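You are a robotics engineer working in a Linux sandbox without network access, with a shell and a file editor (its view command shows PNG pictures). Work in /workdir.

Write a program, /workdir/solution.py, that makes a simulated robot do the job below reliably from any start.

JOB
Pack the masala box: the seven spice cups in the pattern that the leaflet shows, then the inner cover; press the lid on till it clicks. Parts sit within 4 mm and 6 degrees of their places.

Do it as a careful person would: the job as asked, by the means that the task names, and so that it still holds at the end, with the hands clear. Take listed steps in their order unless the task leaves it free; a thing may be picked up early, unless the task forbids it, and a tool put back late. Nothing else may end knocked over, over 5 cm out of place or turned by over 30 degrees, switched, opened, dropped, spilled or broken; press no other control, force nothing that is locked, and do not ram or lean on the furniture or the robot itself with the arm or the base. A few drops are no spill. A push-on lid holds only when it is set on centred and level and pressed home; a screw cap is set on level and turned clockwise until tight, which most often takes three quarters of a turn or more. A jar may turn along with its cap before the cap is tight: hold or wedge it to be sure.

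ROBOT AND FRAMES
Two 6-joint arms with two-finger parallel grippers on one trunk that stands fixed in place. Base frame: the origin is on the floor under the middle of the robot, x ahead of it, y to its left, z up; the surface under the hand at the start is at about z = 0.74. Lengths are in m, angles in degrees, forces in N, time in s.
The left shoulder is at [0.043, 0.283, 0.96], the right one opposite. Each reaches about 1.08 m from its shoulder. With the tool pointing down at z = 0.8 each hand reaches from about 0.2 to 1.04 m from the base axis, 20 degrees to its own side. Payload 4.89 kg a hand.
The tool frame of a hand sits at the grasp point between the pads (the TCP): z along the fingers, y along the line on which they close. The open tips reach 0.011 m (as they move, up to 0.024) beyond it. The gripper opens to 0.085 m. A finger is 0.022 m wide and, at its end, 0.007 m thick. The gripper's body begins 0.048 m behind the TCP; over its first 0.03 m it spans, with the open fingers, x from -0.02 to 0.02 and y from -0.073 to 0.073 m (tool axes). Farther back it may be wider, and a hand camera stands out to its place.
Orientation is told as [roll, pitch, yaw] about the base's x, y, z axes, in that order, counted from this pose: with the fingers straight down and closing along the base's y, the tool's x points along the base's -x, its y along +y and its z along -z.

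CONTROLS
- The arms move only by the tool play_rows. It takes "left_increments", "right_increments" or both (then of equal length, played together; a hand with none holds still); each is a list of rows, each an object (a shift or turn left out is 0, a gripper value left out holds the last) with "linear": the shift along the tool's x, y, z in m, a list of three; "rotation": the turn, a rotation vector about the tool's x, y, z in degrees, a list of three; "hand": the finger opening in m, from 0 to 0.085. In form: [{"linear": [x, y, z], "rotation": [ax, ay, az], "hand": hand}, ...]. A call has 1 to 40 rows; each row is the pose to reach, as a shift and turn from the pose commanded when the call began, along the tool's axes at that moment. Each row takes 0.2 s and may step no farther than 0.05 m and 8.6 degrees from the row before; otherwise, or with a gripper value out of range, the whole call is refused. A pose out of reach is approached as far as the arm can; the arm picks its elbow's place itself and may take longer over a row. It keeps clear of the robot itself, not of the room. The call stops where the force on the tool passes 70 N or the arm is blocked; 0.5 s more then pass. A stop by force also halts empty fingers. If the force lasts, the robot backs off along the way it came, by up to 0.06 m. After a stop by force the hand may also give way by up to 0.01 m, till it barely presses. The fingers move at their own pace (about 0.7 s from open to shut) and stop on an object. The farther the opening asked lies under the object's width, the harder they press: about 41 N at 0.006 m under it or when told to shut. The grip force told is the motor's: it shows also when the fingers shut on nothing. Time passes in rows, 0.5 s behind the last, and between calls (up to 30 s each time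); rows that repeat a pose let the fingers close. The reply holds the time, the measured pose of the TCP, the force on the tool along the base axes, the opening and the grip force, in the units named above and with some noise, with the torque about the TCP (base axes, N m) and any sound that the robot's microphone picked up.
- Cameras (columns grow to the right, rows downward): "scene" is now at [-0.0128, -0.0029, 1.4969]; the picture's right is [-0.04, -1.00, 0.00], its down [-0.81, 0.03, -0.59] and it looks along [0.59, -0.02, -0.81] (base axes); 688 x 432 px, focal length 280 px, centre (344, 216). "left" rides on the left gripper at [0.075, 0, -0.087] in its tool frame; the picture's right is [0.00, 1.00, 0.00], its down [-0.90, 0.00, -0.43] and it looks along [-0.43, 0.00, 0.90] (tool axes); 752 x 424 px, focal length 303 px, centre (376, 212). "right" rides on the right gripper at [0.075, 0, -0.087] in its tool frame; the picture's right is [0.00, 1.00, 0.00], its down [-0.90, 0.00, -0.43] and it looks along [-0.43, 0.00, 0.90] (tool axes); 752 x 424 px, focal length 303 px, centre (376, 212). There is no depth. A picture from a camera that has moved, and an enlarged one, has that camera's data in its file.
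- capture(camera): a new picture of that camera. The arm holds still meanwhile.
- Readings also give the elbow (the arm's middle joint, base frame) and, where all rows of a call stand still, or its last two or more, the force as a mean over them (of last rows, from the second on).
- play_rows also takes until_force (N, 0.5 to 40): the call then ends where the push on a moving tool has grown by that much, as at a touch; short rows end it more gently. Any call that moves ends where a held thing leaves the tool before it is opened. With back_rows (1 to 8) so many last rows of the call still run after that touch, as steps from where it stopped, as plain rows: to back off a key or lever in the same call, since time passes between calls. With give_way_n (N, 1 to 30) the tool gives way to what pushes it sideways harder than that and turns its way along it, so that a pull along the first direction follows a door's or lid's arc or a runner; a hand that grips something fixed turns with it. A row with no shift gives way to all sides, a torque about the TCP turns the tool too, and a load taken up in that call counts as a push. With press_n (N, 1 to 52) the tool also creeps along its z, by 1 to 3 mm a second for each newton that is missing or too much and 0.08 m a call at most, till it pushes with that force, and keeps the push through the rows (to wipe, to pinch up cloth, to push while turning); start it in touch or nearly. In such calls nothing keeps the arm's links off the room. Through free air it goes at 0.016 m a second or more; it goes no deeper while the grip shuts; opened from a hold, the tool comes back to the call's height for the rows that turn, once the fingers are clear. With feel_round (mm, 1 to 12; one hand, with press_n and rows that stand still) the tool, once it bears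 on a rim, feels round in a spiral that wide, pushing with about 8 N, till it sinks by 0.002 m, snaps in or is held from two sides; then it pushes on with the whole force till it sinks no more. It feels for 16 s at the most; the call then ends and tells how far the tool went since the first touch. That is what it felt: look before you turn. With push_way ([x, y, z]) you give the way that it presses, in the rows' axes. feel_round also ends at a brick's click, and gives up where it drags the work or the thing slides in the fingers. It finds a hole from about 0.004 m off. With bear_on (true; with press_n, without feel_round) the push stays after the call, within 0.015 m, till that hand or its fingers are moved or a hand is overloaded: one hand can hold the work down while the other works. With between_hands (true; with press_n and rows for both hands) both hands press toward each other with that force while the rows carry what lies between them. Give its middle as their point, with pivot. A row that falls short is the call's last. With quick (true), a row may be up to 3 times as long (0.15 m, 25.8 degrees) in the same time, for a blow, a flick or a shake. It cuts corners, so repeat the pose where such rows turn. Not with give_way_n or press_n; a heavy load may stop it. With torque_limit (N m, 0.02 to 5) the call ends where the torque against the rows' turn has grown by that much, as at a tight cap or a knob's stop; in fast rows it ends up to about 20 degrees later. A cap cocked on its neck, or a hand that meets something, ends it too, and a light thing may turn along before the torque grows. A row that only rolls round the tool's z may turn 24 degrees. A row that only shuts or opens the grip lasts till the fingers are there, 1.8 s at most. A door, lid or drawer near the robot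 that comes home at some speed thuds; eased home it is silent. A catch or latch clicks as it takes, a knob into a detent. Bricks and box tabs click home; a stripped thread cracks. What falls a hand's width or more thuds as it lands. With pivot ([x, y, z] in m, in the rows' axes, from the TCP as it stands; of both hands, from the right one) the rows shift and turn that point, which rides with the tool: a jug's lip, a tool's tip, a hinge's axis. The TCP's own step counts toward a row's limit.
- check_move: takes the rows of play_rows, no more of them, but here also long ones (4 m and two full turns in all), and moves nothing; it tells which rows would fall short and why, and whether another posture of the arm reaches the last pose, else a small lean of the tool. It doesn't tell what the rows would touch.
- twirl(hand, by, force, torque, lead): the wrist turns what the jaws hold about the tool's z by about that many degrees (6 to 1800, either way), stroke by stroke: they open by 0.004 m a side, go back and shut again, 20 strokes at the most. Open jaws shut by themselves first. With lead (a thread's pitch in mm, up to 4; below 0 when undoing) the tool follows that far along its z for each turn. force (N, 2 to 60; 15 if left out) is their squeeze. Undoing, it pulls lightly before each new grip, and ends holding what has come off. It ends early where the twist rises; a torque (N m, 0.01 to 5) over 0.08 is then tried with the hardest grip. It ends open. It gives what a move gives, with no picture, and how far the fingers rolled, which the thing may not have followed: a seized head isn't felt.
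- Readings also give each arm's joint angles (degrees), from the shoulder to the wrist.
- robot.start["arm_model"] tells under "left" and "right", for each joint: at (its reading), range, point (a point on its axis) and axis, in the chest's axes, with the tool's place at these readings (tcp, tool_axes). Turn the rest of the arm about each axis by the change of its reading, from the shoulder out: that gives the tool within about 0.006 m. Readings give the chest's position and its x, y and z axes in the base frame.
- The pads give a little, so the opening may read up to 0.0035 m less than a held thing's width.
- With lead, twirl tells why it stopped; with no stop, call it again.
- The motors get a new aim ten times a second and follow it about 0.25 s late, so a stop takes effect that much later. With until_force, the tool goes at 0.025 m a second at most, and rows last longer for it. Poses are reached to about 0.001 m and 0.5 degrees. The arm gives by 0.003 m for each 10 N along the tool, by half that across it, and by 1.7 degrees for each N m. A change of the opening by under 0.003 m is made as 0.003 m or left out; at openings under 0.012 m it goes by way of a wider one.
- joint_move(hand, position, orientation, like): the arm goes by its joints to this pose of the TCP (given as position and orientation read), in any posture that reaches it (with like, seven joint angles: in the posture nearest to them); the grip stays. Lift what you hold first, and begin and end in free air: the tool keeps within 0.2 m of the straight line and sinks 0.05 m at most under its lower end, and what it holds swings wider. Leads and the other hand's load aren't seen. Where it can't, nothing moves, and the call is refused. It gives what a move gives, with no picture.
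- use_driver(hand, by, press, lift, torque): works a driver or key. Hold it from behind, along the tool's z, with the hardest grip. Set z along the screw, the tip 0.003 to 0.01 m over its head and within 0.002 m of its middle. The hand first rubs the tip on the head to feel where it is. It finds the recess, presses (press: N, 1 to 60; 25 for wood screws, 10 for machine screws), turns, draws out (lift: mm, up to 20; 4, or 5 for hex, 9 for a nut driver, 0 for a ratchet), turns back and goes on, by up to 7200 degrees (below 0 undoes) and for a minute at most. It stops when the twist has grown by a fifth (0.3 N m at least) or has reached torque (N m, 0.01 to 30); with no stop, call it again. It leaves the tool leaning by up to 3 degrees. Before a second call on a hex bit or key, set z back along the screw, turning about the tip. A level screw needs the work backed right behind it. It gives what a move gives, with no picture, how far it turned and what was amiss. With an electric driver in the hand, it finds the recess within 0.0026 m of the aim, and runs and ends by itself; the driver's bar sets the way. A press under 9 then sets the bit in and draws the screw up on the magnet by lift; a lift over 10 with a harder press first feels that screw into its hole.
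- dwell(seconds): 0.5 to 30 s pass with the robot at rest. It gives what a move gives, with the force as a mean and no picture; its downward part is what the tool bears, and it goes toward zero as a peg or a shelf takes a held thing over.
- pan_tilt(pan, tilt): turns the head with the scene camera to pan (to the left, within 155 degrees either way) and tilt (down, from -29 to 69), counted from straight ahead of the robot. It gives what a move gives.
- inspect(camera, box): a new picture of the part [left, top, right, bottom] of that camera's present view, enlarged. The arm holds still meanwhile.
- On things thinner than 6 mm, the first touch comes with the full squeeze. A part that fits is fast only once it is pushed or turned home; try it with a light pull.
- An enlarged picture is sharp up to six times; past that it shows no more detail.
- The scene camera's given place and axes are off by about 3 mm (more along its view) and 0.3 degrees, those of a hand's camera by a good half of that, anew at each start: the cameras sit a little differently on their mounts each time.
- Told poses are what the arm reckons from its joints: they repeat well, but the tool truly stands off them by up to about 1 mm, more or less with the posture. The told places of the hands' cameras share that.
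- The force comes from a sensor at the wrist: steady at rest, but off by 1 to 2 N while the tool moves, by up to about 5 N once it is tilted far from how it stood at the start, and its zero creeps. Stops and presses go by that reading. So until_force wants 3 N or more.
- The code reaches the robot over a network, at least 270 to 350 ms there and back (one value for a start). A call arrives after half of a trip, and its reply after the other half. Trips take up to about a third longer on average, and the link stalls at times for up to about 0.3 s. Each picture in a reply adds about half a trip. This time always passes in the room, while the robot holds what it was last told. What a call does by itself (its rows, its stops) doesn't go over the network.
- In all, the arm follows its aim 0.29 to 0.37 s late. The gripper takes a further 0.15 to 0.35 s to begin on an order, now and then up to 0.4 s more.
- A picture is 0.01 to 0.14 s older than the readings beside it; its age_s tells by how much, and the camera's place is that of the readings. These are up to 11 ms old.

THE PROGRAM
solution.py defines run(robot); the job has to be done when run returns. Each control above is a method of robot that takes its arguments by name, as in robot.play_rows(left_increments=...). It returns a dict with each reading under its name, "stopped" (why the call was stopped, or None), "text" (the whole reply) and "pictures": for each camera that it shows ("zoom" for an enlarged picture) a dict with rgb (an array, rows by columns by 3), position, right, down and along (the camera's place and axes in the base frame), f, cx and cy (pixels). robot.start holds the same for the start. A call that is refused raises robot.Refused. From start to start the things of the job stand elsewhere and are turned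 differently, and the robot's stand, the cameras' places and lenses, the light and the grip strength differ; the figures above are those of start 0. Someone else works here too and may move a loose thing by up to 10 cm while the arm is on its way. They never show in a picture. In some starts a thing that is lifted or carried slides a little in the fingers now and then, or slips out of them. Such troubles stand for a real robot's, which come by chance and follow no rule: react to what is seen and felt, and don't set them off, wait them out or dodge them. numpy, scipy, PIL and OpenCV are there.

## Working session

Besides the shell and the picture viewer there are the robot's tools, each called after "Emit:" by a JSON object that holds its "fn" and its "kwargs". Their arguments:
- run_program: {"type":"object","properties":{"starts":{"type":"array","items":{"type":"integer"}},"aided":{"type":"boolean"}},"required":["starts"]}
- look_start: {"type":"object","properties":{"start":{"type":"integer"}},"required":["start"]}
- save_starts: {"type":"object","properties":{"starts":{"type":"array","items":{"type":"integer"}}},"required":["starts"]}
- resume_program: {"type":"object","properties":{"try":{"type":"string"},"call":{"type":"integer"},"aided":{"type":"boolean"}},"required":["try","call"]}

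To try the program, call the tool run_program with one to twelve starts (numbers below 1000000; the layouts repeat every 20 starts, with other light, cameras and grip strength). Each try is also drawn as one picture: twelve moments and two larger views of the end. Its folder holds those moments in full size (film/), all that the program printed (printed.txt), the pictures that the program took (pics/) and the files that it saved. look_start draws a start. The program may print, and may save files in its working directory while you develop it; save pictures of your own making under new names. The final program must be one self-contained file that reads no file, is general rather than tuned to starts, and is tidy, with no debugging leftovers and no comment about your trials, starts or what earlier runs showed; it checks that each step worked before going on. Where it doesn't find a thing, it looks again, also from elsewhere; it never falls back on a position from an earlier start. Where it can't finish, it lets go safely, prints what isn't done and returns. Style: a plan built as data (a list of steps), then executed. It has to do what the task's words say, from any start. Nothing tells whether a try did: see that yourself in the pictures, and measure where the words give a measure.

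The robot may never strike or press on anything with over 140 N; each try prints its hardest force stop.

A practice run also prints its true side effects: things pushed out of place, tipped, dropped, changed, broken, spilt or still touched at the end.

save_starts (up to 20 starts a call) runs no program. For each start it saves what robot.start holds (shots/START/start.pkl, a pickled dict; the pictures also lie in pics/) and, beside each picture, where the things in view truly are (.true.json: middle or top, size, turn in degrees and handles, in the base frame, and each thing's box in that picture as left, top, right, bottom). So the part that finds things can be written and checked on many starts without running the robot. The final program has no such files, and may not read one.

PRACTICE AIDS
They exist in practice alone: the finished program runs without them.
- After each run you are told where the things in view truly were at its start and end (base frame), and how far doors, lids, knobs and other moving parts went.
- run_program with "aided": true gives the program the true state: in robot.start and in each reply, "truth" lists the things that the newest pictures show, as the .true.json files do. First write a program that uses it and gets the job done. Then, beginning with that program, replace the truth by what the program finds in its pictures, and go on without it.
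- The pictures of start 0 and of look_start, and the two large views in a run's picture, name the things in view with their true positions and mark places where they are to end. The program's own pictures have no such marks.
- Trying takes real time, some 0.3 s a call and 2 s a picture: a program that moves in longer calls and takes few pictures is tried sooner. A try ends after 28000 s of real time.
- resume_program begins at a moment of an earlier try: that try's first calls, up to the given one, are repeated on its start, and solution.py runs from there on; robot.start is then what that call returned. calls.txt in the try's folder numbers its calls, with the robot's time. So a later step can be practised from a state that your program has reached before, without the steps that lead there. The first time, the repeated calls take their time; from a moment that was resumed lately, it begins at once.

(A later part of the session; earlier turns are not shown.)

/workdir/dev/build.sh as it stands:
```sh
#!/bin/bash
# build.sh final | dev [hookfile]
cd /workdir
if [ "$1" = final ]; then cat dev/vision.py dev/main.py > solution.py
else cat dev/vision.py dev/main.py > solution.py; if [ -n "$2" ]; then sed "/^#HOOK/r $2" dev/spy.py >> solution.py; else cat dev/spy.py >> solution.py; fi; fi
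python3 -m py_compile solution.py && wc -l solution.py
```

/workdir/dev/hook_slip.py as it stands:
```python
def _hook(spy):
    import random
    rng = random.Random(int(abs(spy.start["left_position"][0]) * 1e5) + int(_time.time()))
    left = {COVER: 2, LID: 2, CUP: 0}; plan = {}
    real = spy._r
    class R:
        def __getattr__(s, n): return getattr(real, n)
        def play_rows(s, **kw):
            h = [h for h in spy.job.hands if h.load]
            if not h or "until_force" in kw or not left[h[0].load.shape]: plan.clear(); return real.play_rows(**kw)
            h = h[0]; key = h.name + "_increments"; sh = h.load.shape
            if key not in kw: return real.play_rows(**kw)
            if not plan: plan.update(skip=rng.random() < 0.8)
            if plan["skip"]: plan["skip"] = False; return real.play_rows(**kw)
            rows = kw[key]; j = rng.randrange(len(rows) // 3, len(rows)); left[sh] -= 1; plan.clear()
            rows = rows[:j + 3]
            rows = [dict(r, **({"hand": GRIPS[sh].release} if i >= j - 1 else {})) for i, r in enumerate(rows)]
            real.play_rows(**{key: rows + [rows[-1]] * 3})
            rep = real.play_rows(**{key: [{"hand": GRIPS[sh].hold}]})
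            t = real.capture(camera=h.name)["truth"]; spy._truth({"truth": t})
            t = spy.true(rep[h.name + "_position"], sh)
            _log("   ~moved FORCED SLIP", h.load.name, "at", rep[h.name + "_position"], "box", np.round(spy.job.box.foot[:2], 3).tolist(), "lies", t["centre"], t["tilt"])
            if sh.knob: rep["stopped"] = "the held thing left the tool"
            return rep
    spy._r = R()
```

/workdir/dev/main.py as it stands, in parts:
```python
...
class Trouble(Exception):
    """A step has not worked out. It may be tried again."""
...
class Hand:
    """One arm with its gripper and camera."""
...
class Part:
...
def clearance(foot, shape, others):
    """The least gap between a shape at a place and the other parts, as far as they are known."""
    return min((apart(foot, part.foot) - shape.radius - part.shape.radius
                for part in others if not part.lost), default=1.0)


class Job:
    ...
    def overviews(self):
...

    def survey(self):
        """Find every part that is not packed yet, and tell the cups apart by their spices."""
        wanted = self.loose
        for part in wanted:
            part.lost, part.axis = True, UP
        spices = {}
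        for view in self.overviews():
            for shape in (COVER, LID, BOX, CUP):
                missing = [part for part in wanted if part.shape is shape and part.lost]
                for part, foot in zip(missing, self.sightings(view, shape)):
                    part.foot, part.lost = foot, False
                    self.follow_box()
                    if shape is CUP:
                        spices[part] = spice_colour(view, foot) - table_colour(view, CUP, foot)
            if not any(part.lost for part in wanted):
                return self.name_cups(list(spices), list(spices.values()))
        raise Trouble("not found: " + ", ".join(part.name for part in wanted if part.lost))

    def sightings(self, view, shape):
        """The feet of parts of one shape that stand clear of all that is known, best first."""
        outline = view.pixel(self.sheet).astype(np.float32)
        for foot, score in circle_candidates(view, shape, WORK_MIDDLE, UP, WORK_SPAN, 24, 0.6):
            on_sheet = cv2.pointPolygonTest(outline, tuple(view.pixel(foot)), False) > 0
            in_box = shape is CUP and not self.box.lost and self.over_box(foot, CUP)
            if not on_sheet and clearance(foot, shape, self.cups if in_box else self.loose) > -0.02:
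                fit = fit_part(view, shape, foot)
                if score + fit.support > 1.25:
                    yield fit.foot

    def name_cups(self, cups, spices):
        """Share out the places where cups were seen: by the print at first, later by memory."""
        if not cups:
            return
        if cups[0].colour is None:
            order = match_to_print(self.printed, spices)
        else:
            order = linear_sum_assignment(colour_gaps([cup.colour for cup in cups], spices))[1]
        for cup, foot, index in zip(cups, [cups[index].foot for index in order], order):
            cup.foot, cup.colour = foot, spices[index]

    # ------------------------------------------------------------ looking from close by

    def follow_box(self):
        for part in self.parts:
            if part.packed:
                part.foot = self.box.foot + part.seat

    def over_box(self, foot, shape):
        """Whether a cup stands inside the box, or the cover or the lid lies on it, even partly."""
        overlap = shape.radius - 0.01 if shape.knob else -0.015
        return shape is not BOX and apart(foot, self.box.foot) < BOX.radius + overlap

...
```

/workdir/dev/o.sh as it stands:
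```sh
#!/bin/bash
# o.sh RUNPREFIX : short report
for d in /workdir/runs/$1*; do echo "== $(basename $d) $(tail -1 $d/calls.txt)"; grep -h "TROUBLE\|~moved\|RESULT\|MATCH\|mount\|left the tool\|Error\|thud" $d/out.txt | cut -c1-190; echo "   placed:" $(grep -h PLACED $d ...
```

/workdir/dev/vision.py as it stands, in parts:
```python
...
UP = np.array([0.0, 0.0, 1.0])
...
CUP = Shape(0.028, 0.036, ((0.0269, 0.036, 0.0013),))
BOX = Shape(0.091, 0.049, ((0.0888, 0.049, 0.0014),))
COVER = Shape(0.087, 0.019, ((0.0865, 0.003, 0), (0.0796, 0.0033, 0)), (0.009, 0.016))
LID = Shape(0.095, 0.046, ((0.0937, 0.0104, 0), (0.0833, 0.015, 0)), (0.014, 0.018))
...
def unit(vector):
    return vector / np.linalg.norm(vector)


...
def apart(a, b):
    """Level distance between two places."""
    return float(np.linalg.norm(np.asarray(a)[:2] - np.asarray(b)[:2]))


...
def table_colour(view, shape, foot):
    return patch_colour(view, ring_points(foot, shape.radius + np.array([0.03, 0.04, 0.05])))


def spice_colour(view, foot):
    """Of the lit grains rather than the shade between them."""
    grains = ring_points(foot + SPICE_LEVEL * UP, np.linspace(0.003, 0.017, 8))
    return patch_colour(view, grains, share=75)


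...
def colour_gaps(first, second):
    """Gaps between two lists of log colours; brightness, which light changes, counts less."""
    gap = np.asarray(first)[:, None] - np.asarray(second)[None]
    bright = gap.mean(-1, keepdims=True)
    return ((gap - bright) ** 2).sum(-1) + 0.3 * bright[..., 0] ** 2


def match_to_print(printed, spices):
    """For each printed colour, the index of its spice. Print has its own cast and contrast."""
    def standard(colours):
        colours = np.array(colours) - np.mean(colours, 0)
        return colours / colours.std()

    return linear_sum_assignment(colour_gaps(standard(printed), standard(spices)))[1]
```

Emit:
{"fn": "run_program", "kwargs": {"starts": [4,5,10,15,16,19], "aided": true}}

```text
start 4: the program ran to its end; ended at 634 s after 271 calls; force stops 0; side effects: none; picture: runs/019_start4/film.png
truly, at the start (base frame, m): round masala box middle [0.786, -0.084, 0.764], turned -88.0 degrees; turmeric cup middle [0.635, -0.338, 0.758], turned -173.0 degrees; chilli powder cup middle [0.564, -0.014, 0.758], turned -16.0 degrees; mustard seed cup middle [0.603, -0.237, 0.758], turned -25.0 degrees; salt cup middle [0.597, 0.33, 0.758], turned 125.0 degrees; cardamom cup middle [0.828, -0.228, 0.758], turned -89.0 degrees; cumin cup middle [0.687, 0.066, 0.758], turned -69.0 degrees; coriander seed cup middle [0.768, -0.518, 0.758], turned -38.0 degrees; white-rimmed inner cover middle [0.933, -0.447, 0.749], turned 0.0 degrees; domed masala box lid middle [0.864, 0.134, 0.763], turned -89.0 degrees
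truly, at the end (base frame, m): round masala box middle [0.786, -0.084, 0.764], turned -88.0 degrees; turmeric cup middle [0.787, -0.084, 0.762], turned -173.0 degrees; chilli powder cup middle [0.845, -0.085, 0.762], turned -17.0 degrees; mustard seed cup middle [0.815, -0.033, 0.762], turned 34.0 degrees; salt cup middle [0.758, -0.034, 0.762], turned 64.0 degrees; cardamom cup middle [0.728, -0.084, 0.762], turned -89.0 degrees; cumin cup middle [0.758, -0.134, 0.762], turned -8.0 degrees; coriander seed cup middle [0.817, -0.134, 0.762], turned -97.0 degrees; white-rimmed inner cover middle [0.785, -0.084, 0.789], turned 1.0 degrees; domed masala box lid middle [0.786, -0.084, 0.803], turned -89.0 degrees
lay the inner cover on the cups: the inner cover slipped out of the fingers
lay the inner cover on the cups: the inner cover slipped out of the fingers
set the lid on: the lid slipped out of the fingers
set the lid on: the lid slipped out of the fingers
The box is packed and its lid has clicked home.

start 5: the program ran to its end; ended at 611 s after 273 calls; force stops 0; side effects: none; picture: runs/019_start5/film.png
truly, at the start (base frame, m): round masala box middle [0.702, -0.094, 0.764], turned -93.0 degrees; turmeric cup middle [0.56, -0.328, 0.758], turned 55.0 degrees; chilli powder cup middle [0.533, -0.224, 0.758], turned 103.0 degrees; mustard seed cup middle [0.53, -0.424, 0.758], turned -95.0 degrees; salt cup middle [0.527, 0.306, 0.758], turned -111.0 degrees; cardamom cup middle [0.771, -0.547, 0.758], turned 107.0 degrees; cumin cup middle [0.519, 0.005, 0.758], turned -147.0 degrees; coriander seed cup middle [0.584, -0.528, 0.758], turned 80.0 degrees; white-rimmed inner cover middle [0.74, -0.341, 0.749], turned -80.0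 degrees; domed masala box lid middle [0.697, 0.161, 0.763], turned -105.0 degrees; masala box leaflet middle [0.967, -0.125, 0.873], turned -88.0 degrees
truly, at the end (base frame, m): round masala box middle [0.702, -0.094, 0.764], turned -93.0 degrees; turmeric cup middle [0.703, -0.094, 0.762], turned 56.0 degrees; chilli powder cup middle [0.76, -0.095, 0.762], turned 104.0 degrees; mustard seed cup middle [0.732, -0.045, 0.762], turned -34.0 degrees; salt cup middle [0.673, -0.044, 0.762], turned -172.0 degrees; cardamom cup middle [0.645, -0.095, 0.762], turned 105.0 degrees; cumin cup middle [0.672, -0.146, 0.762], turned -88.0 degrees; coriander seed cup middle [0.73, -0.146, 0.762], turned 21.0 degrees; white-rimmed inner cover middle [0.701, -0.096, 0.789], turned -77.0 degrees; domed masala box lid middle [0.702, -0.094, 0.803], turned -107.0 degrees
set cup no. 3 in its place: the cup no. 3 has been moved
lay the inner cover on the cups: the inner cover slipped out of the fingers
lay the inner cover on the cups: the inner cover slipped out of the fingers
set the lid on: the lid slipped out of the fingers
set the lid on: the lid slipped out of the fingers
The box is packed and its lid has clicked home.

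start 10: the program ran to its end; ended at 623 s after 269 calls; force stops 0; side effects: none; picture: runs/019_start10/film.png
truly, at the start (base frame, m): round masala box middle [0.824, 0.005, 0.764], turned -85.0 degrees; turmeric cup middle [0.618, -0.031, 0.758], turned 50.0 degrees; chilli powder cup middle [0.642, 0.164, 0.758], turned 107.0 degrees; mustard seed cup middle [0.827, -0.178, 0.758], turned -75.0 degrees; salt cup middle [0.618, 0.329, 0.758], turned -126.0 degrees; cardamom cup middle [0.523, -0.228, 0.758], turned 122.0 degrees; cumin cup middle [0.592, 0.057, 0.758], turned 168.0 degrees; coriander seed cup middle [0.524, -0.087, 0.758], turned 78.0 degrees; white-rimmed inner cover middle [0.896, -0.375, 0.749], turned 92.0 degrees; domed masala box lid middle [0.808, 0.25, 0.763], turned -88.0 degrees
truly, at the end (base frame, m): round masala box middle [0.785, -0.011, 0.764], turned -84.0 degrees; turmeric cup middle [0.786, -0.011, 0.762], turned 50.0 degrees; chilli powder cup middle [0.843, -0.011, 0.762], turned 106.0 degrees; mustard seed cup middle [0.814, 0.039, 0.762], turned -15.0 degrees; salt cup middle [0.756, 0.039, 0.762], turned 175.0 degrees; cardamom cup middle [0.727, -0.011, 0.762], turned 121.0 degrees; cumin cup middle [0.756, -0.061, 0.762], turned -132.0 degrees; coriander seed cup middle [0.815, -0.062, 0.762], turned 18.0 degrees; white-rimmed inner cover middle [0.786, -0.011, 0.789], turned 97.0 degrees; domed masala box lid middle [0.785, -0.011, 0.804], turned -87.0 degrees
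lay the inner cover on the cups: the inner cover slipped out of the fingers
lay the inner cover on the cups: the inner cover slipped out of the fingers
set the lid on: the lid slipped out of the fingers
set the lid on: the lid slipped out of the fingers
The box is packed and its lid has clicked home.

start 15: the program ran to its end; ended at 595 s after 261 calls; force stops 0; side effects: none; picture: runs/019_start15/film.png
truly, at the start (base frame, m): round masala box middle [0.709, -0.161, 0.764], turned 81.0 degrees; turmeric cup middle [0.532, -0.26, 0.758], turned -29.0 degrees; chilli powder cup middle [0.603, 0.128, 0.758], turned 26.0 degrees; mustard seed cup middle [0.415, -0.367, 0.758], turned -41.0 degrees; salt cup middle [0.498, 0.258, 0.758], turned 78.0 degrees; cardamom cup middle [0.519, -0.354, 0.758], turned -18.0 degrees; cumin cup middle [0.496, -0.046, 0.758], turned 47.0 degrees; coriander seed cup middle [0.733, -0.608, 0.758], turned 180.0 degrees; white-rimmed inner cover middle [0.732, -0.383, 0.749], turned -175.0 degrees; domed masala box lid middle [0.753, 0.071, 0.763], turned -89.0 degrees; masala box leaflet middle [0.966, -0.152, 0.873], turned -90.0 degrees
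truly, at the end (base frame, m): round masala box middle [0.709, -0.161, 0.764], turned 81.0 degrees; turmeric cup middle [0.71, -0.162, 0.762], turned -29.0 degrees; chilli powder cup middle [0.767, -0.162, 0.762], turned 26.0 degrees; mustard seed cup middle [0.739, -0.112, 0.762], turned 22.0 degrees; salt cup middle [0.68, -0.112, 0.762], turned 19.0 degrees; cardamom cup middle [0.65, -0.162, 0.762], turned -18.0 degrees; cumin cup middle [0.68, -0.212, 0.762], turned 106.0 degrees; coriander seed cup middle [0.738, -0.213, 0.762], turned 120.0 degrees; white-rimmed inner cover middle [0.71, -0.161, 0.789], turned -174.0 degrees; domed masala box lid middle [0.709, -0.161, 0.803], turned -93.0 degrees
lay the inner cover on the cups: the inner cover slipped out of the fingers
lay the inner cover on the cups: the inner cover slipped out of the fingers
set the lid on: the lid slipped out of the fingers
set the lid on: the lid slipped out of the fingers
The box is packed and its lid has clicked home.

start 16: the program ran to its end; ended at 628 s after 275 calls; force stops 0; side effects: none; picture: runs/019_start16/film.png
truly, at the start (base frame, m): round masala box middle [0.638, 0.064, 0.764], turned -89.0 degrees; turmeric cup middle [0.558, -0.122, 0.758], turned -39.0 degrees; chilli powder cup middle [0.553, 0.251, 0.758], turned -153.0 degrees; mustard seed cup middle [0.532, -0.31, 0.758], turned -139.0 degrees; salt cup middle [0.408, 0.075, 0.758], turned 94.0 degrees; cardamom cup middle [0.692, -0.095, 0.758], turned -119.0 degrees; cumin cup middle [0.739, 0.422, 0.758], turned -40.0 degrees; coriander seed cup middle [0.448, -0.066, 0.758], turned -174.0 degrees; white-rimmed inner cover middle [0.75, -0.25, 0.749], turned 3.0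 degrees; domed masala box lid middle [0.534, 0.472, 0.763], turned -109.0 degrees
truly, at the end (base frame, m): round masala box middle [0.638, 0.064, 0.764], turned -89.0 degrees; turmeric cup middle [0.639, 0.063, 0.762], turned -39.0 degrees; chilli powder cup middle [0.697, 0.063, 0.762], turned -152.0 degrees; mustard seed cup middle [0.667, 0.114, 0.762], turned -79.0 degrees; salt cup middle [0.609, 0.114, 0.762], turned 34.0 degrees; cardamom cup middle [0.58, 0.064, 0.762], turned -120.0 degrees; cumin cup middle [0.608, 0.013, 0.762], turned 20.0 degrees; coriander seed cup middle [0.667, 0.013, 0.762], turned 124.0 degrees; white-rimmed inner cover middle [0.638, 0.062, 0.789], turned 3.0 degrees; domed masala box lid middle [0.638, 0.064, 0.804], turned -107.0 degrees
lay the inner cover on the cups: the inner cover slipped out of the fingers
lay the inner cover on the cups: the inner cover slipped out of the fingers
set the lid on: the lid slipped out of the fingers
set the lid on: the lid slipped out of the fingers
The box is packed and its lid has clicked home.

start 19: the program ran to its end; ended at 576 s after 270 calls; force stops 0; side effects: none; picture: runs/019_start19/film.png
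truly, at the start (base frame, m): round masala box middle [0.74, 0.014, 0.764], turned -82.0 degrees; turmeric cup middle [0.585, -0.245, 0.758], turned -90.0 degrees; chilli powder cup middle [0.417, 0.047, 0.758], turned 89.0 degrees; mustard seed cup middle [0.496, -0.242, 0.758], turned 97.0 degrees; salt cup middle [0.523, 0.328, 0.758], turned -85.0 degrees; cardamom cup middle [0.499, -0.144, 0.758], turned 153.0 degrees; cumin cup middle [0.542, -0.007, 0.758], turned -122.0 degrees; coriander seed cup middle [0.82, -0.445, 0.758], turned -107.0 degrees; white-rimmed inner cover middle [0.734, -0.218, 0.749], turned -100.0 degrees; domed masala box lid middle [0.721, 0.264, 0.763], turned -91.0 degrees
truly, at the end (base frame, m): round masala box middle [0.741, 0.014, 0.764], turned -82.0 degrees; turmeric cup middle [0.741, 0.014, 0.762], turned -90.0 degrees; chilli powder cup middle [0.799, 0.013, 0.762], turned 89.0 degrees; mustard seed cup middle [0.771, 0.065, 0.762], turned 156.0 degrees; salt cup middle [0.714, 0.065, 0.762], turned -146.0 degrees; cardamom cup middle [0.683, 0.013, 0.762], turned 152.0 degrees; cumin cup middle [0.713, -0.036, 0.762], turned -60.0 degrees; coriander seed cup middle [0.771, -0.037, 0.762], turned -167.0 degrees; white-rimmed inner cover middle [0.741, 0.013, 0.789], turned -102.0 degrees; domed masala box lid middle [0.741, 0.014, 0.803], turned -94.0 degrees
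lay the inner cover on the cups: the inner cover slipped out of the fingers
lay the inner cover on the cups: the inner cover slipped out of the fingers
lay the inner cover on the cups: the inner cover has been moved
set the lid on: the lid slipped out of the fingers
set the lid on: the lid slipped out of the fingers
The box is packed and its lid has clicked home.
```

```bash
cd /workdir && dev/o.sh 019 | grep -v "placed\|mount\|MATCH\|slipped out"
```

```text
== 019_start10 269 622.7 s play_rows
   ~moved round masala box [0.824, 0.005, 0.764] [0.785, -0.011, 0.764] -85.0 -84.0 0
   ~moved FORCED SLIP inner cover at [0.7861, -0.0138, 0.8329] box [0.785, -0.011] lies [0.804, -0.079, 0.798] 0
   ~moved FORCED SLIP inner cover at [0.8801, -0.35, 0.8336] box [0.785, -0.011] lies [0.855, -0.265, 0.749] 0
   ~moved FORCED SLIP lid at [0.7855, -0.0118, 0.8553] box [0.784, -0.011] lies [0.792, 0.068, 0.795] 21
   ~moved FORCED SLIP lid at [0.7925, 0.0772, 0.8847] box [0.784, -0.011] lies [0.79, 0.063, 0.797] 20
RESULT chil 0.0/0 cori 1.3/0 cumi 0.2/0 card 0.0/0 salt 0.2/0 must 0.2/0 turm 1.0/0 whit 1.0/0 dome 0.0/0 [0.781, 0.827]
== 019_start15 261 595.3 s play_rows
   ~moved FORCED SLIP inner cover at [0.7317, -0.3842, 0.8343] box [0.71, -0.162] lies [0.731, -0.384, 0.749] 0
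   ~moved FORCED SLIP inner cover at [0.7116, -0.1827, 0.8352] box [0.71, -0.162] lies [0.723, -0.298, 0.781] 22
   ~moved FORCED SLIP lid at [0.7106, -0.1617, 0.8545] box [0.709, -0.162] lies [0.723, -0.081, 0.795] 21
   ~moved FORCED SLIP lid at [0.753, 0.0704, 0.8545] box [0.709, -0.162] lies [0.742, -0.024, 0.79] 17
RESULT chil 1.0/0 cori 1.8/0 cumi 0.8/0 card 1.4/0 salt 1.2/0 must 1.6/0 turm 1.4/0 whit 1.0/0 dome 0.0/0 [0.78, 0.826]
== 019_start16 275 627.5 s play_rows
   ~moved FORCED SLIP inner cover at [0.6854, -0.1077, 0.8334] box [0.639, 0.063] lies [0.707, -0.189, 0.749] 0
   ~moved FORCED SLIP inner cover at [0.6372, 0.0623, 0.8338] box [0.639, 0.063] lies [0.641, 0.052, 0.797] 5
   ~moved FORCED SLIP lid at [0.6357, 0.0657, 0.8535] box [0.637, 0.063] lies [0.624, 0.115, 0.802] 17
   ~moved FORCED SLIP lid at [0.535, 0.4578, 0.8536] box [0.637, 0.063] lies [0.55, 0.404, 0.763] 0
RESULT chil 1.4/0 cori 0.8/0 cumi 1.3/0 card 0.0/0 salt 0.2/0 must 0.2/0 turm 1.4/0 whit 2.0/0 dome 0.0/0 [0.781, 0.827]
== 019_start19 270 575.9 s play_rows
   ~moved FORCED SLIP inner cover at [0.7343, -0.2173, 0.8272] box [0.74, 0.014] lies [0.734, -0.218, 0.749] 0
   ~moved FORCED SLIP inner cover at [0.7404, 0.0133, 0.8335] box [0.74, 0.015] lies [0.74, 0.007, 0.796] 4
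   ~moved white-rimmed inner cover [0.541, -0.006, 0.749] [0.523, 0.049, 0.749] -101.0 -101.0 0
   ~moved white-rimmed inner cover [0.523, 0.049, 0.749] [0.517, 0.067, 0.749] -101.0 -102.0 0
TROUBLE lay the inner cover on the cups the inner cover has been moved
   ~moved FORCED SLIP lid at [0.7416, 0.0123, 0.8536] box [0.741, 0.013] lies [0.74, 0.013, 0.804] 0
   ~moved FORCED SLIP lid at [0.7209, 0.2633, 0.8552] box [0.741, 0.013] lies [0.725, 0.22, 0.763] 0
RESULT chil 1.0/0 cori 1.3/0 cumi 1.0/0 card 1.0/0 salt 2.1/0 must 1.3/0 turm 0.0/0 whit 1.0/0 dome 0.0/0 [0.78, 0.826]
== 019_start4 271 633.8 s play_rows
   ~moved FORCED SLIP inner cover at [0.8038, -0.1527, 0.8339] box [0.787, -0.084] lies [0.827, -0.257, 0.749] 0
   ~moved FORCED SLIP inner cover at [0.7885, -0.0911, 0.8336] box [0.787, -0.084] lies [0.806, -0.169, 0.798] 0
   ~moved FORCED SLIP lid at [0.8643, 0.1346, 0.8481] box [0.786, -0.084] lies [0.864, 0.134, 0.763] 0
   ~moved FORCED SLIP lid at [0.788, -0.0794, 0.8547] box [0.787, -0.084] lies [0.812, -0.012, 0.796] 21
RESULT chil 1.4/0 cori 2.0/0 cumi 1.0/0 card 0.0/0 salt 1.0/0 must 0.8/0 turm 1.0/0 whit 1.0/0 dome 0.0/0 [0.78, 0.826]
== 019_start5 273 611.2 s play_rows
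   ~moved cardamom cup [0.771, -0.547, 0.758] [0.712, -0.601, 0.758] 107.0 106.0 0
TROUBLE set cup no. 3 in its place the cup no. 3 has been moved
   ~moved FORCED SLIP inner cover at [0.7397, -0.3416, 0.8327] box [0.701, -0.094] lies [0.74, -0.342, 0.749] 0
   ~moved FORCED SLIP inner cover at [0.7008, -0.0949, 0.8331] box [0.701, -0.095] lies [0.708, -0.139, 0.798] 0
   ~moved FORCED SLIP lid at [0.7008, -0.0569, 0.8533] box [0.702, -0.095] lies [0.699, 0.001, 0.794] 20
   ~moved FORCED SLIP lid at [0.6994, 0.0092, 0.8825] box [0.702, -0.095] lies [0.697, -0.006, 0.795] 21
RESULT chil 1.0/0 cori 2.0/0 cumi 2.0/0 card 1.4/0 salt 0.2/0 must 1.6/0 turm 1.0/0 whit 2.2/0 dome 0.0/0 [0.78, 0.826]
```

```bash
cd /workdir && sed 's/left = {COVER: 2, LID: 2, CUP: 0}/left = {COVER: 0, LID: 0, CUP: 3}/; s/if not h or "until_force" in kw or not left\[h\[0\].load.shape\]:/if not h or "until_force" in kw or not left[h[0].load.shape] or sum(c.packed for c in spy.job.cups) < 7 - 2 * left[CUP]:/; s/rng.random() < 0.8/rng.random() < 0.6/' dev/hook_slip.py > dev/hook_cup.py && dev/build.sh dev dev/hook_cup.py
```

```text
1218 solution.py
```

Emit:
{"fn": "run_program", "kwargs": {"starts": [0,1,2,3,6,7], "aided": true}}

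```text
start 0: the program ran to its end; ended at 502 s after 247 calls; force stops 0; side effects: none; picture: runs/020_start0/film.png
truly, at the start (base frame, m): round masala box middle [0.599, -0.044, 0.764], turned -94.0 degrees; turmeric cup middle [0.383, -0.262, 0.758], turned -4.0 degrees; chilli powder cup middle [0.436, -0.119, 0.758], turned 132.0 degrees; mustard seed cup middle [0.67, -0.517, 0.758], turned -120.0 degrees; salt cup middle [0.433, 0.116, 0.758], turned -103.0 degrees; cardamom cup middle [0.5, -0.282, 0.758], turned -6.0 degrees; cumin cup middle [0.368, 0.222, 0.758], turned -54.0 degrees; coriander seed cup middle [0.791, -0.445, 0.758], turned -69.0 degrees; white-rimmed inner cover middle [0.699, -0.258, 0.749], turned -93.0 degrees; domed masala box lid middle [0.694, 0.331, 0.763], turned -70.0 degrees; masala box leaflet middle [0.924, -0.063, 0.873], turned -89.0 degrees
truly, at the end (base frame, m): round masala box middle [0.6, -0.044, 0.764], turned -94.0 degrees; turmeric cup middle [0.6, -0.044, 0.762], turned -3.0 degrees; chilli powder cup middle [0.658, -0.044, 0.762], turned 132.0 degrees; mustard seed cup middle [0.629, 0.007, 0.762], turned -60.0 degrees; salt cup middle [0.572, 0.007, 0.762], turned -166.0 degrees; cardamom cup middle [0.542, -0.044, 0.762], turned -6.0 degrees; cumin cup middle [0.571, -0.095, 0.762], turned 58.0 degrees; coriander seed cup middle [0.629, -0.094, 0.762], turned -129.0 degrees; white-rimmed inner cover middle [0.6, -0.044, 0.789], turned -93.0 degrees; domed masala box lid middle [0.6, -0.044, 0.803], turned -70.0 degrees
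set cup no. 2 in its place: the left hand did not get where it was sent
set cup no. 2 in its place: the cup no. 2 is not where it was
set cup no. 4 in its place: the cup no. 4 is not in the fingers as it should be
set cup no. 6 in its place: the cup no. 6 is not in the fingers as it should be
The box is packed and its lid has clicked home.

start 1: the program ran to its end; ended at 300 s after 145 calls; force stops 0; side effects: none; picture: runs/020_start1/film.png
truly, at the start (base frame, m): round masala box middle [0.73, -0.09, 0.764], turned -90.0 degrees; turmeric cup middle [0.57, -0.059, 0.758], turned -37.0 degrees; chilli powder cup middle [0.583, 0.047, 0.758], turned -80.0 degrees; mustard seed cup middle [0.629, -0.361, 0.758], turned 103.0 degrees; salt cup middle [0.813, 0.295, 0.758], turned 57.0 degrees; cardamom cup middle [0.673, -0.517, 0.758], turned 165.0 degrees; cumin cup middle [0.692, 0.303, 0.758], turned 160.0 degrees; coriander seed cup middle [0.898, -0.5, 0.758], turned -40.0 degrees; white-rimmed inner cover middle [0.788, -0.344, 0.749], turned -92.0 degrees; domed masala box lid middle [0.8, 0.132, 0.763], turned -90.0 degrees
truly, at the end (base frame, m): round masala box middle [0.73, -0.09, 0.764], turned -90.0 degrees; turmeric cup middle [0.57, -0.059, 0.758], turned -37.0 degrees; chilli powder cup middle [0.583, 0.047, 0.758], turned -80.0 degrees; mustard seed cup middle [0.629, -0.361, 0.758], turned 103.0 degrees; salt cup middle [0.774, 0.164, 0.782], turned 35.0 degrees; cardamom cup middle [0.672, -0.09, 0.762], turned 165.0 degrees; cumin cup middle [0.701, -0.14, 0.762], turned -55.0 degrees; coriander seed cup middle [0.759, -0.141, 0.762], turned -100.0 degrees; white-rimmed inner cover middle [0.788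, -0.344, 0.749], turned -92.0 degrees; domed masala box lid middle [0.801, 0.131, 0.763], turned -90.0 degrees
set cup no. 2 in its place: the cup no. 2 does not lie at its seat
set cup no. 4 in its place: the left hand did not get where it was sent
set cup no. 4 in its place: the cup no. 4 has been moved
set cup no. 4 in its place: the cup no. 4 has been moved
set cup no. 4 in its place: the cup no. 4 has been moved
set cup no. 4 in its place: the cup no. 4 has been moved
set cup no. 4 in its place: the cup no. 4 has been moved
Not done: set cup no. 4 in its place; set cup no. 5 in its place; set cup no. 6 in its place; set cup no. 7 in its place; check the cups' places; check the pattern against the leaflet; lay the inner cover on the cups; set the lid on; press the lid till it clicks; take the hands clear

start 2: the program ran to its end; ended at 312 s after 164 calls; force stops 0; side effects: none; picture: runs/020_start2/film.png
truly, at the start (base frame, m): round masala box middle [0.65, -0.093, 0.764], turned -80.0 degrees; turmeric cup middle [0.47, -0.438, 0.758], turned 169.0 degrees; chilli powder cup middle [0.473, -0.206, 0.758], turned 29.0 degrees; mustard seed cup middle [0.37, -0.271, 0.758], turned 65.0 degrees; salt cup middle [0.61, 0.335, 0.758], turned 85.0 degrees; cardamom cup middle [0.388, -0.059, 0.758], turned 175.0 degrees; cumin cup middle [0.444, 0.083, 0.758], turned -118.0 degrees; coriander seed cup middle [0.52, -0.538, 0.758], turned -150.0 degrees; white-rimmed inner cover middle [0.629, -0.355, 0.749], turned -101.0 degrees; domed masala box lid middle [0.643, 0.165, 0.763], turned -84.0 degrees; masala box leaflet middle [0.919, -0.115, 0.873], turned -89.0 degrees
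truly, at the end (base frame, m): round masala box middle [0.65, -0.093, 0.764], turned -80.0 degrees; turmeric cup middle [0.47, -0.438, 0.758], turned 169.0 degrees; chilli powder cup middle [0.473, -0.206, 0.758], turned 29.0 degrees; mustard seed cup middle [0.621, -0.144, 0.762], turned 124.0 degrees; salt cup middle [0.61, 0.335, 0.758], turned 85.0 degrees; cardamom cup middle [0.388, -0.059, 0.758], turned 175.0 degrees; cumin cup middle [0.475, -0.019, 0.758], turned -168.0 degrees; coriander seed cup middle [0.679, -0.144, 0.762], turned 150.0 degrees; white-rimmed inner cover middle [0.629, -0.355, 0.749], turned -101.0 degrees; domed masala box lid middle [0.643, 0.165, 0.763], turned -84.0 degrees
set cup no. 2 in its place: the cup no. 2 is not in the fingers as it should be
set cup no. 2 in its place: the cup no. 2 is not where it was
set cup no. 3 in its place: the cup no. 3 is not where it was
set cup no. 3 in its place: the cup no. 3 is not where it was
set cup no. 3 in its place: the cup no. 3 is not where it was
set cup no. 3 in its place: the cup no. 3 is not where it was
set cup no. 3 in its place: the cup no. 3 is not where it was
set cup no. 3 in its place: the cup no. 3 is not where it was
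Not done: set cup no. 3 in its place; set cup no. 4 in its place; set cup no. 5 in its place; set cup no. 6 in its place; set cup no. 7 in its place; check the cups' places; check the pattern against the leaflet; lay the inner cover on the cups; set the lid on; press the lid till it clicks; take the hands clear

start 3: the program ran to its end; ended at 513 s after 252 calls; force stops 0; side effects: none; picture: runs/020_start3/film.png
truly, at the start (base frame, m): round masala box middle [0.642, 0.068, 0.764], turned -9.0 degrees; turmeric cup middle [0.487, -0.258, 0.758], turned -82.0 degrees; chilli powder cup middle [0.447, 0.012, 0.758], turned -160.0 degrees; mustard seed cup middle [0.387, -0.307, 0.758], turned -118.0 degrees; salt cup middle [0.472, 0.243, 0.758], turned 5.0 degrees; cardamom cup middle [0.533, -0.11, 0.758], turned -174.0 degrees; cumin cup middle [0.429, 0.118, 0.758], turned 168.0 degrees; coriander seed cup middle [0.723, -0.434, 0.758], turned 94.0 degrees; white-rimmed inner cover middle [0.692, -0.236, 0.749], turned 105.0 degrees; domed masala box lid middle [0.678, 0.316, 0.763], turned 178.0 degrees; masala box leaflet middle [0.916, -0.04, 0.873], turned -90.0 degrees
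truly, at the end (base frame, m): round masala box middle [0.642, 0.068, 0.764], turned -9.0 degrees; turmeric cup middle [0.64, 0.068, 0.762], turned -82.0 degrees; chilli powder cup middle [0.7, 0.068, 0.762], turned -147.0 degrees; mustard seed cup middle [0.671, 0.118, 0.762], turned -59.0 degrees; salt cup middle [0.613, 0.118, 0.762], turned -56.0 degrees; cardamom cup middle [0.582, 0.068, 0.762], turned -174.0 degrees; cumin cup middle [0.612, 0.017, 0.762], turned -135.0 degrees; coriander seed cup middle [0.67, 0.017, 0.762], turned 33.0 degrees; white-rimmed inner cover middle [0.643, 0.068, 0.789], turned 105.0 degrees; domed masala box lid middle [0.642, 0.068, 0.803], turned 178.0 degrees
set cup no. 2 in its place: the cup no. 2 is not in the fingers as it should be
set cup no. 2 in its place: the cup no. 2 is not where it was
set cup no. 4 in its place: the cup no. 4 is not in the fingers as it should be
set cup no. 6 in its place: the cup no. 6 has been moved
set cup no. 6 in its place: the cup no. 6 is not in the fingers as it should be
The box is packed and its lid has clicked home.

start 6: the program ran to its end; ended at 464 s after 281 calls; force stops 0; side effects: none; picture: runs/020_start6/film.png
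truly, at the start (base frame, m): round masala box middle [0.629, 0.056, 0.764], turned -91.0 degrees; turmeric cup middle [0.397, -0.075, 0.758], turned 76.0 degrees; chilli powder cup middle [0.679, 0.218, 0.758], turned -116.0 degrees; mustard seed cup middle [0.539, -0.091, 0.758], turned -106.0 degrees; salt cup middle [0.448, 0.473, 0.758], turned 99.0 degrees; cardamom cup middle [0.575, -0.402, 0.758], turned 81.0 degrees; cumin cup middle [0.391, 0.234, 0.758], turned -168.0 degrees; coriander seed cup middle [0.538, -0.254, 0.758], turned 169.0 degrees; white-rimmed inner cover middle [0.701, -0.168, 0.749], turned -93.0 degrees; domed masala box lid middle [0.735, 0.406, 0.763], turned -109.0 degrees; masala box leaflet middle [0.912, 0.039, 0.873], turned -89.0 degrees
truly, at the end (base frame, m): round masala box middle [0.629, 0.056, 0.764], turned -91.0 degrees; turmeric cup middle [0.397, -0.075, 0.758], turned 76.0 degrees; chilli powder cup middle [0.679, 0.218, 0.758], turned -116.0 degrees; mustard seed cup middle [0.602, 0.002, 0.762], turned -51.0 degrees; salt cup middle [0.523, 0.318, 0.758], turned 69.0 degrees; cardamom cup middle [0.572, 0.056, 0.762], turned 76.0 degrees; cumin cup middle [0.646, 0.058, 0.77], turned -86.0 degrees; coriander seed cup middle [0.661, 0.004, 0.762], turned 105.0 degrees; white-rimmed inner cover middle [0.701, -0.168, 0.749], turned -93.0 degrees; domed masala box lid middle [0.735, 0.406, 0.763], turned -109.0 degrees
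set cup no. 2 in its place: the cup no. 2 is not in the fingers as it should be
set cup no. 2 in its place: the cup no. 2 is not where it was
set cup no. 3 in its place: the cup no. 3 does not lie at its seat
set cup no. 3 in its place: the fingers did not get down to the cup no. 3
set cup no. 4 in its place: the left hand did not get where it was sent
set cup no. 4 in its place: the cup no. 4 is not where it was
set cup no. 4 in its place: not found: cup no. 7
set cup no. 4 in its place: not found: cup no. 7
set cup no. 4 in its place: the cup no. 4 is not where it was
set cup no. 4 in its place: not found: cup no. 7
Not done: set cup no. 4 in its place; set cup no. 5 in its place; set cup no. 6 in its place; set cup no. 7 in its place; check the cups' places; check the pattern against the leaflet; lay the inner cover on the cups; set the lid on; press the lid till it clicks; take the hands clear

start 7: the program ran to its end; ended at 508 s after 232 calls; force stops 0; side effects: none; picture: runs/020_start7/film.png
truly, at the start (base frame, m): round masala box middle [0.64, 0.022, 0.764], turned -94.0 degrees; turmeric cup middle [0.575, -0.252, 0.758], turned 35.0 degrees; chilli powder cup middle [0.452, -0.123, 0.758], turned -148.0 degrees; mustard seed cup middle [0.467, -0.432, 0.758], turned -27.0 degrees; salt cup middle [0.458, 0.35, 0.758], turned 158.0 degrees; cardamom cup middle [0.677, -0.183, 0.758], turned -49.0 degrees; cumin cup middle [0.493, 0.145, 0.758], turned -10.0 degrees; coriander seed cup middle [0.478, -0.284, 0.758], turned 166.0 degrees; white-rimmed inner cover middle [0.852, -0.305, 0.749], turned -163.0 degrees; domed masala box lid middle [0.7, 0.232, 0.763], turned -90.0 degrees; masala box leaflet middle [0.915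, 0.043, 0.873], turned -92.0 degrees
truly, at the end (base frame, m): round masala box middle [0.64, 0.022, 0.764], turned -94.0 degrees; turmeric cup middle [0.64, 0.022, 0.762], turned 36.0 degrees; chilli powder cup middle [0.698, 0.022, 0.762], turned 175.0 degrees; mustard seed cup middle [0.669, 0.073, 0.762], turned 33.0 degrees; salt cup middle [0.611, 0.073, 0.762], turned 99.0 degrees; cardamom cup middle [0.582, 0.022, 0.762], turned -51.0 degrees; cumin cup middle [0.611, -0.029, 0.762], turned 48.0 degrees; coriander seed cup middle [0.669, -0.029, 0.762], turned 106.0 degrees; white-rimmed inner cover middle [0.639, 0.022, 0.789], turned -164.0 degrees; domed masala box lid middle [0.64, 0.022, 0.804], turned -90.0 degrees
set cup no. 2 in its place: the cup no. 2 is not in the fingers as it should be
set cup no. 4 in its place: the left hand did not get where it was sent
set cup no. 6 in its place: the right hand did not get where it was sent
The box is packed and its lid has clicked home.
```

```bash
cd /workdir && dev/o.sh 020 | grep -v "placed\|mount\|MATCH"
```

```text
== 020_start0 247 502.1 s play_rows
   ~moved FORCED SLIP cup no. 2 at [0.5428, -0.0529, 0.8591] box [0.598, -0.044] lies [0.629, -0.094, 0.762] 0
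TROUBLE set cup no. 2 in its place the left hand did not get where it was sent
TROUBLE set cup no. 2 in its place the cup no. 2 is not where it was
   ~moved FORCED SLIP cup no. 4 at [0.4333, 0.1171, 0.8584] box [0.599, -0.044] lies [0.412, 0.131, 0.758] 0
TROUBLE set cup no. 4 in its place the cup no. 4 is not in the fingers as it should be
   ~moved FORCED SLIP cup no. 6 at [0.4351, -0.1187, 0.858] box [0.6, -0.044] lies [0.437, -0.119, 0.758] 0
TROUBLE set cup no. 6 in its place the cup no. 6 is not in the fingers as it should be
RESULT chil 0.0/0 cori 0.2/0 cumi 0.8/0 card 0.0/0 salt 1.3/0 must 0.8/0 turm 0.0/0 whit 0.0/0 dome 0.0/0 [0.78, 0.826]
== 020_start1 145 299.3 s play_rows
   ~moved FORCED SLIP cup no. 2 at [0.7009, -0.1304, 0.8588] box [0.73, -0.091] lies [0.759, -0.141, 0.762] 0
TROUBLE set cup no. 2 in its place the cup no. 2 does not lie at its seat
   ~moved FORCED SLIP cup no. 4 at [0.7352, 0.0628, 0.8581] box [0.729, -0.091] lies [0.768, 0.162, 0.782] 0
TROUBLE set cup no. 4 in its place the left hand did not get where it was sent
TROUBLE set cup no. 4 in its place the cup no. 4 has been moved
TROUBLE set cup no. 4 in its place the cup no. 4 has been moved
TROUBLE set cup no. 4 in its place the cup no. 4 has been moved
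TROUBLE set cup no. 4 in its place the cup no. 4 has been moved
TROUBLE set cup no. 4 in its place the cup no. 4 has been moved
RESULT chil 246.6/0 cori 0.8/0 cumi 0.2/0 card 0.0/0 salt 216.5/0 must 346.5/0 turm 163.0/0 whit 260.5/0 dome 232.1/0 [0.74, 0.786]
== 020_start2 164 311.4 s play_rows
   ~moved FORCED SLIP cup no. 2 at [0.6103, -0.1295, 0.8584] box [0.65, -0.093] lies [0.679, -0.144, 0.762] 0
TROUBLE set cup no. 2 in its place the cup no. 2 is not in the fingers as it should be
TROUBLE set cup no. 2 in its place the cup no. 2 is not where it was
TROUBLE set cup no. 3 in its place the cup no. 3 is not where it was
TROUBLE set cup no. 3 in its place the cup no. 3 is not where it was
TROUBLE set cup no. 3 in its place the cup no. 3 is not where it was
TROUBLE set cup no. 3 in its place the cup no. 3 is not where it was
TROUBLE set cup no. 3 in its place the cup no. 3 is not where it was
TROUBLE set cup no. 3 in its place the cup no. 3 is not where it was
RESULT chil 260.8/0 cori 0.8/0 cumi 191.7/180 card 206.8/0 salt 377.9/0 must 116.7/0 turm 389.1/0 whit 262.8/0 dome 258.1/0 [0.74, 0.786]
== 020_start3 252 512.5 s play_rows
   ~moved FORCED SLIP cup no. 2 at [0.6122, 0.0174, 0.8582] box [0.641, 0.068] lies [0.611, 0.019, 0.762] 0
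TROUBLE set cup no. 2 in its place the cup no. 2 is not in the fingers as it should be
TROUBLE set cup no. 2 in its place the cup no. 2 is not where it was
   ~moved FORCED SLIP cup no. 4 at [0.4706, 0.2423, 0.853] box [0.641, 0.068] lies [0.468, 0.243, 0.758] 0
TROUBLE set cup no. 4 in its place the cup no. 4 is not in the fingers as it should be
   ~moved chilli powder cup [0.447, 0.012, 0.758] [0.444, 0.074, 0.758] -160.0 -145.0 0
TROUBLE set cup no. 6 in its place the cup no. 6 has been moved
   ~moved FORCED SLIP cup no. 6 at [0.4431, 0.0738, 0.8587] box [0.641, 0.068] lies [0.447, 0.079, 0.758] 0
TROUBLE set cup no. 6 in its place the cup no. 6 is not in the fingers as it should be
RESULT chil 0.0/0 cori 1.3/0 cumi 1.3/0 card 2.0/0 salt 0.2/0 must 0.2/0 turm 2.0/0 whit 1.0/0 dome 0.0/0 [0.78, 0.826]
== 020_start6 281 464.0 s play_rows
   ~moved FORCED SLIP cup no. 2 at [0.5994, 0.009, 0.8582] box [0.63, 0.055] lies [0.607, 0.04, 0.77] 85
TROUBLE set cup no. 2 in its place the cup no. 2 is not in the fingers as it should be
TROUBLE set cup no. 2 in its place the cup no. 2 is not where it was
TROUBLE set cup no. 3 in its place the cup no. 3 does not lie at its seat
TROUBLE set cup no. 3 in its place the fingers did not get down to the cup no. 3
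   ~moved FORCED SLIP cup no. 4 at [0.5623, 0.1974, 0.8579] box [0.63, 0.056] lies [0.679, 0.218, 0.758] 0
TROUBLE set cup no. 4 in its place the left hand did not get where it was sent
TROUBLE set cup no. 4 in its place the cup no. 4 is not where it was
TROUBLE set cup no. 4 in its place not found: cup no. 7
TROUBLE set cup no. 4 in its place not found: cup no. 7
TROUBLE set cup no. 4 in its place the cup no. 4 is not where it was
TROUBLE set cup no. 4 in its place not found: cup no. 7
RESULT chil 162.2/0 cori 3.5/0 cumi 69.6/85 card 1.0/0 salt 225.3/0 must 118.3/0 turm 266.4/0 whit 235.3/0 dome 365.7/0 [0.74, 0.786]
== 020_start7 232 508.3 s play_rows
   ~moved FORCED SLIP cup no. 2 at [0.4933, 0.1442, 0.8522] box [0.64, 0.022] lies [0.493, 0.145, 0.758] 0
TROUBLE set cup no. 2 in its place the cup no. 2 is not in the fingers as it should be
   ~moved FORCED SLIP cup no. 4 at [0.5338, 0.211, 0.8588] box [0.639, 0.022] lies [0.477, 0.28, 0.758] 0
TROUBLE set cup no. 4 in its place the left hand did not get where it was sent
   ~moved FORCED SLIP cup no. 6 at [0.6446, -0.0087, 0.8571] box [0.64, 0.022] lies [0.669, -0.029, 0.762] 0
TROUBLE set cup no. 6 in its place the right hand did not get where it was sent
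RESULT chil 0.0/0 cori 0.8/0 cumi 0.8/0 card 0.0/0 salt 0.8/0 must 0.8/0 turm 0.0/0 whit 1.0/0 dome 0.0/0 [0.781, 0.827]
```

```bash
cd /workdir && python3 - <<'E'
s=open('dev/main.py').read()
def rep(old,new):
    global s
    assert s.count(old)==1,(s.count(old),old)
    s=s.replace(old,new)
a=s.index('    def survey(self):'); b=s.index('    def sightings(')
s=s[:a]+'''    def survey(self):
        """Find every part that is not packed yet, and tell the cups apart by their spices."""
        cups = [cup for cup in self.cups if not cup.packed]
        stand_ins = [Part("a cup", CUP) for _ in cups]
        wanted = [part for part in self.loose if part.shape is not CUP] + stand_ins
        for part in wanted:
            part.lost, part.axis = True, UP
        for view in self.overviews():
            for shape in (COVER, LID, BOX, CUP):
                missing = [part for part in wanted if part.shape is shape and part.lost]
                for part, foot in zip(missing, self.sightings(view, shape, wanted)):
                    part.foot, part.lost = foot, False
                    if shape is CUP:
                        part.colour = spice_colour(view, foot) - table_colour(view, CUP, foot)
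                self.follow_box()
            if not any(part.lost for part in wanted):
                return self.name_cups(cups, stand_ins)
        raise Trouble("not found: " + ", ".join(part.name for part in wanted if part.lost))

'''+s[b:]
rep('''    def sightings(self, view, shape):
        """The feet of parts of one shape that stand clear of all that is known, best first."""
''','''    def sightings(self, view, shape, known):
        """The feet of parts of one shape that stand clear of the known ones, best first."""
''')
rep('''            in_box = shape is CUP and not self.box.lost and self.over_box(foot, CUP)
            if not on_sheet and clearance(foot, shape, self.cups if in_box else self.loose) > -0.02:
''','''            others = known
            if shape is CUP and not self.box.lost and self.over_box(foot, CUP):
                others = [part for part in known if part.shape is CUP]
                others += [cup for cup in self.cups if cup.packed]
            if not on_sheet and clearance(foot, shape, others) > -0.02:
''')
a=s.index('    def name_cups('); b=s.index('    # ------------------------------------------------------------ looking from close by')
s=s[:a]+'''    def name_cups(self, cups, seen):
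        """Tell which cup is which: by the print at first, later by the colour and place it had."""
        if not cups:
            return
        spices = [found.colour for found in seen]
        if cups[0].colour is None:
            order = match_to_print(self.printed, spices)
        else:
            moved = [[apart(cup.foot, found.foot) > 0.035 for found in seen] for cup in cups]
            gaps = colour_gaps([cup.colour for cup in cups], spices)
            order = linear_sum_assignment(gaps + 2 * np.array(moved))[1]
        for cup, index in zip(cups, order):
            cup.foot, cup.axis, cup.lost = seen[index].foot, UP, False
            if cup.colour is None:
                cup.colour = seen[index].colour

'''+s[b:]
open('dev/main.py','w').write(s)
E
cat > dev/hook_far.py <<'E'
def _hook(spy):
    reaches, posture = Hand.reaches, Hand.posture
    def farther(s, place):
        place = np.array(place, float)
        if abs(place[1]) > 0.3: place[:2] += 0.11 * unit((place - s.pivot)[:2])
        return place
    Hand.reaches = lambda s, place: reaches(s, farther(s, place)) 
    Hand.posture = lambda s, place, yaw=0.0: posture(s, farther(s, place), yaw)
E
awk 'length>100{print FILENAME": "FNR}' dev/vision.py dev/main.py; dev/build.sh dev dev/hook_far.py
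```

```text
1210 solution.py
```

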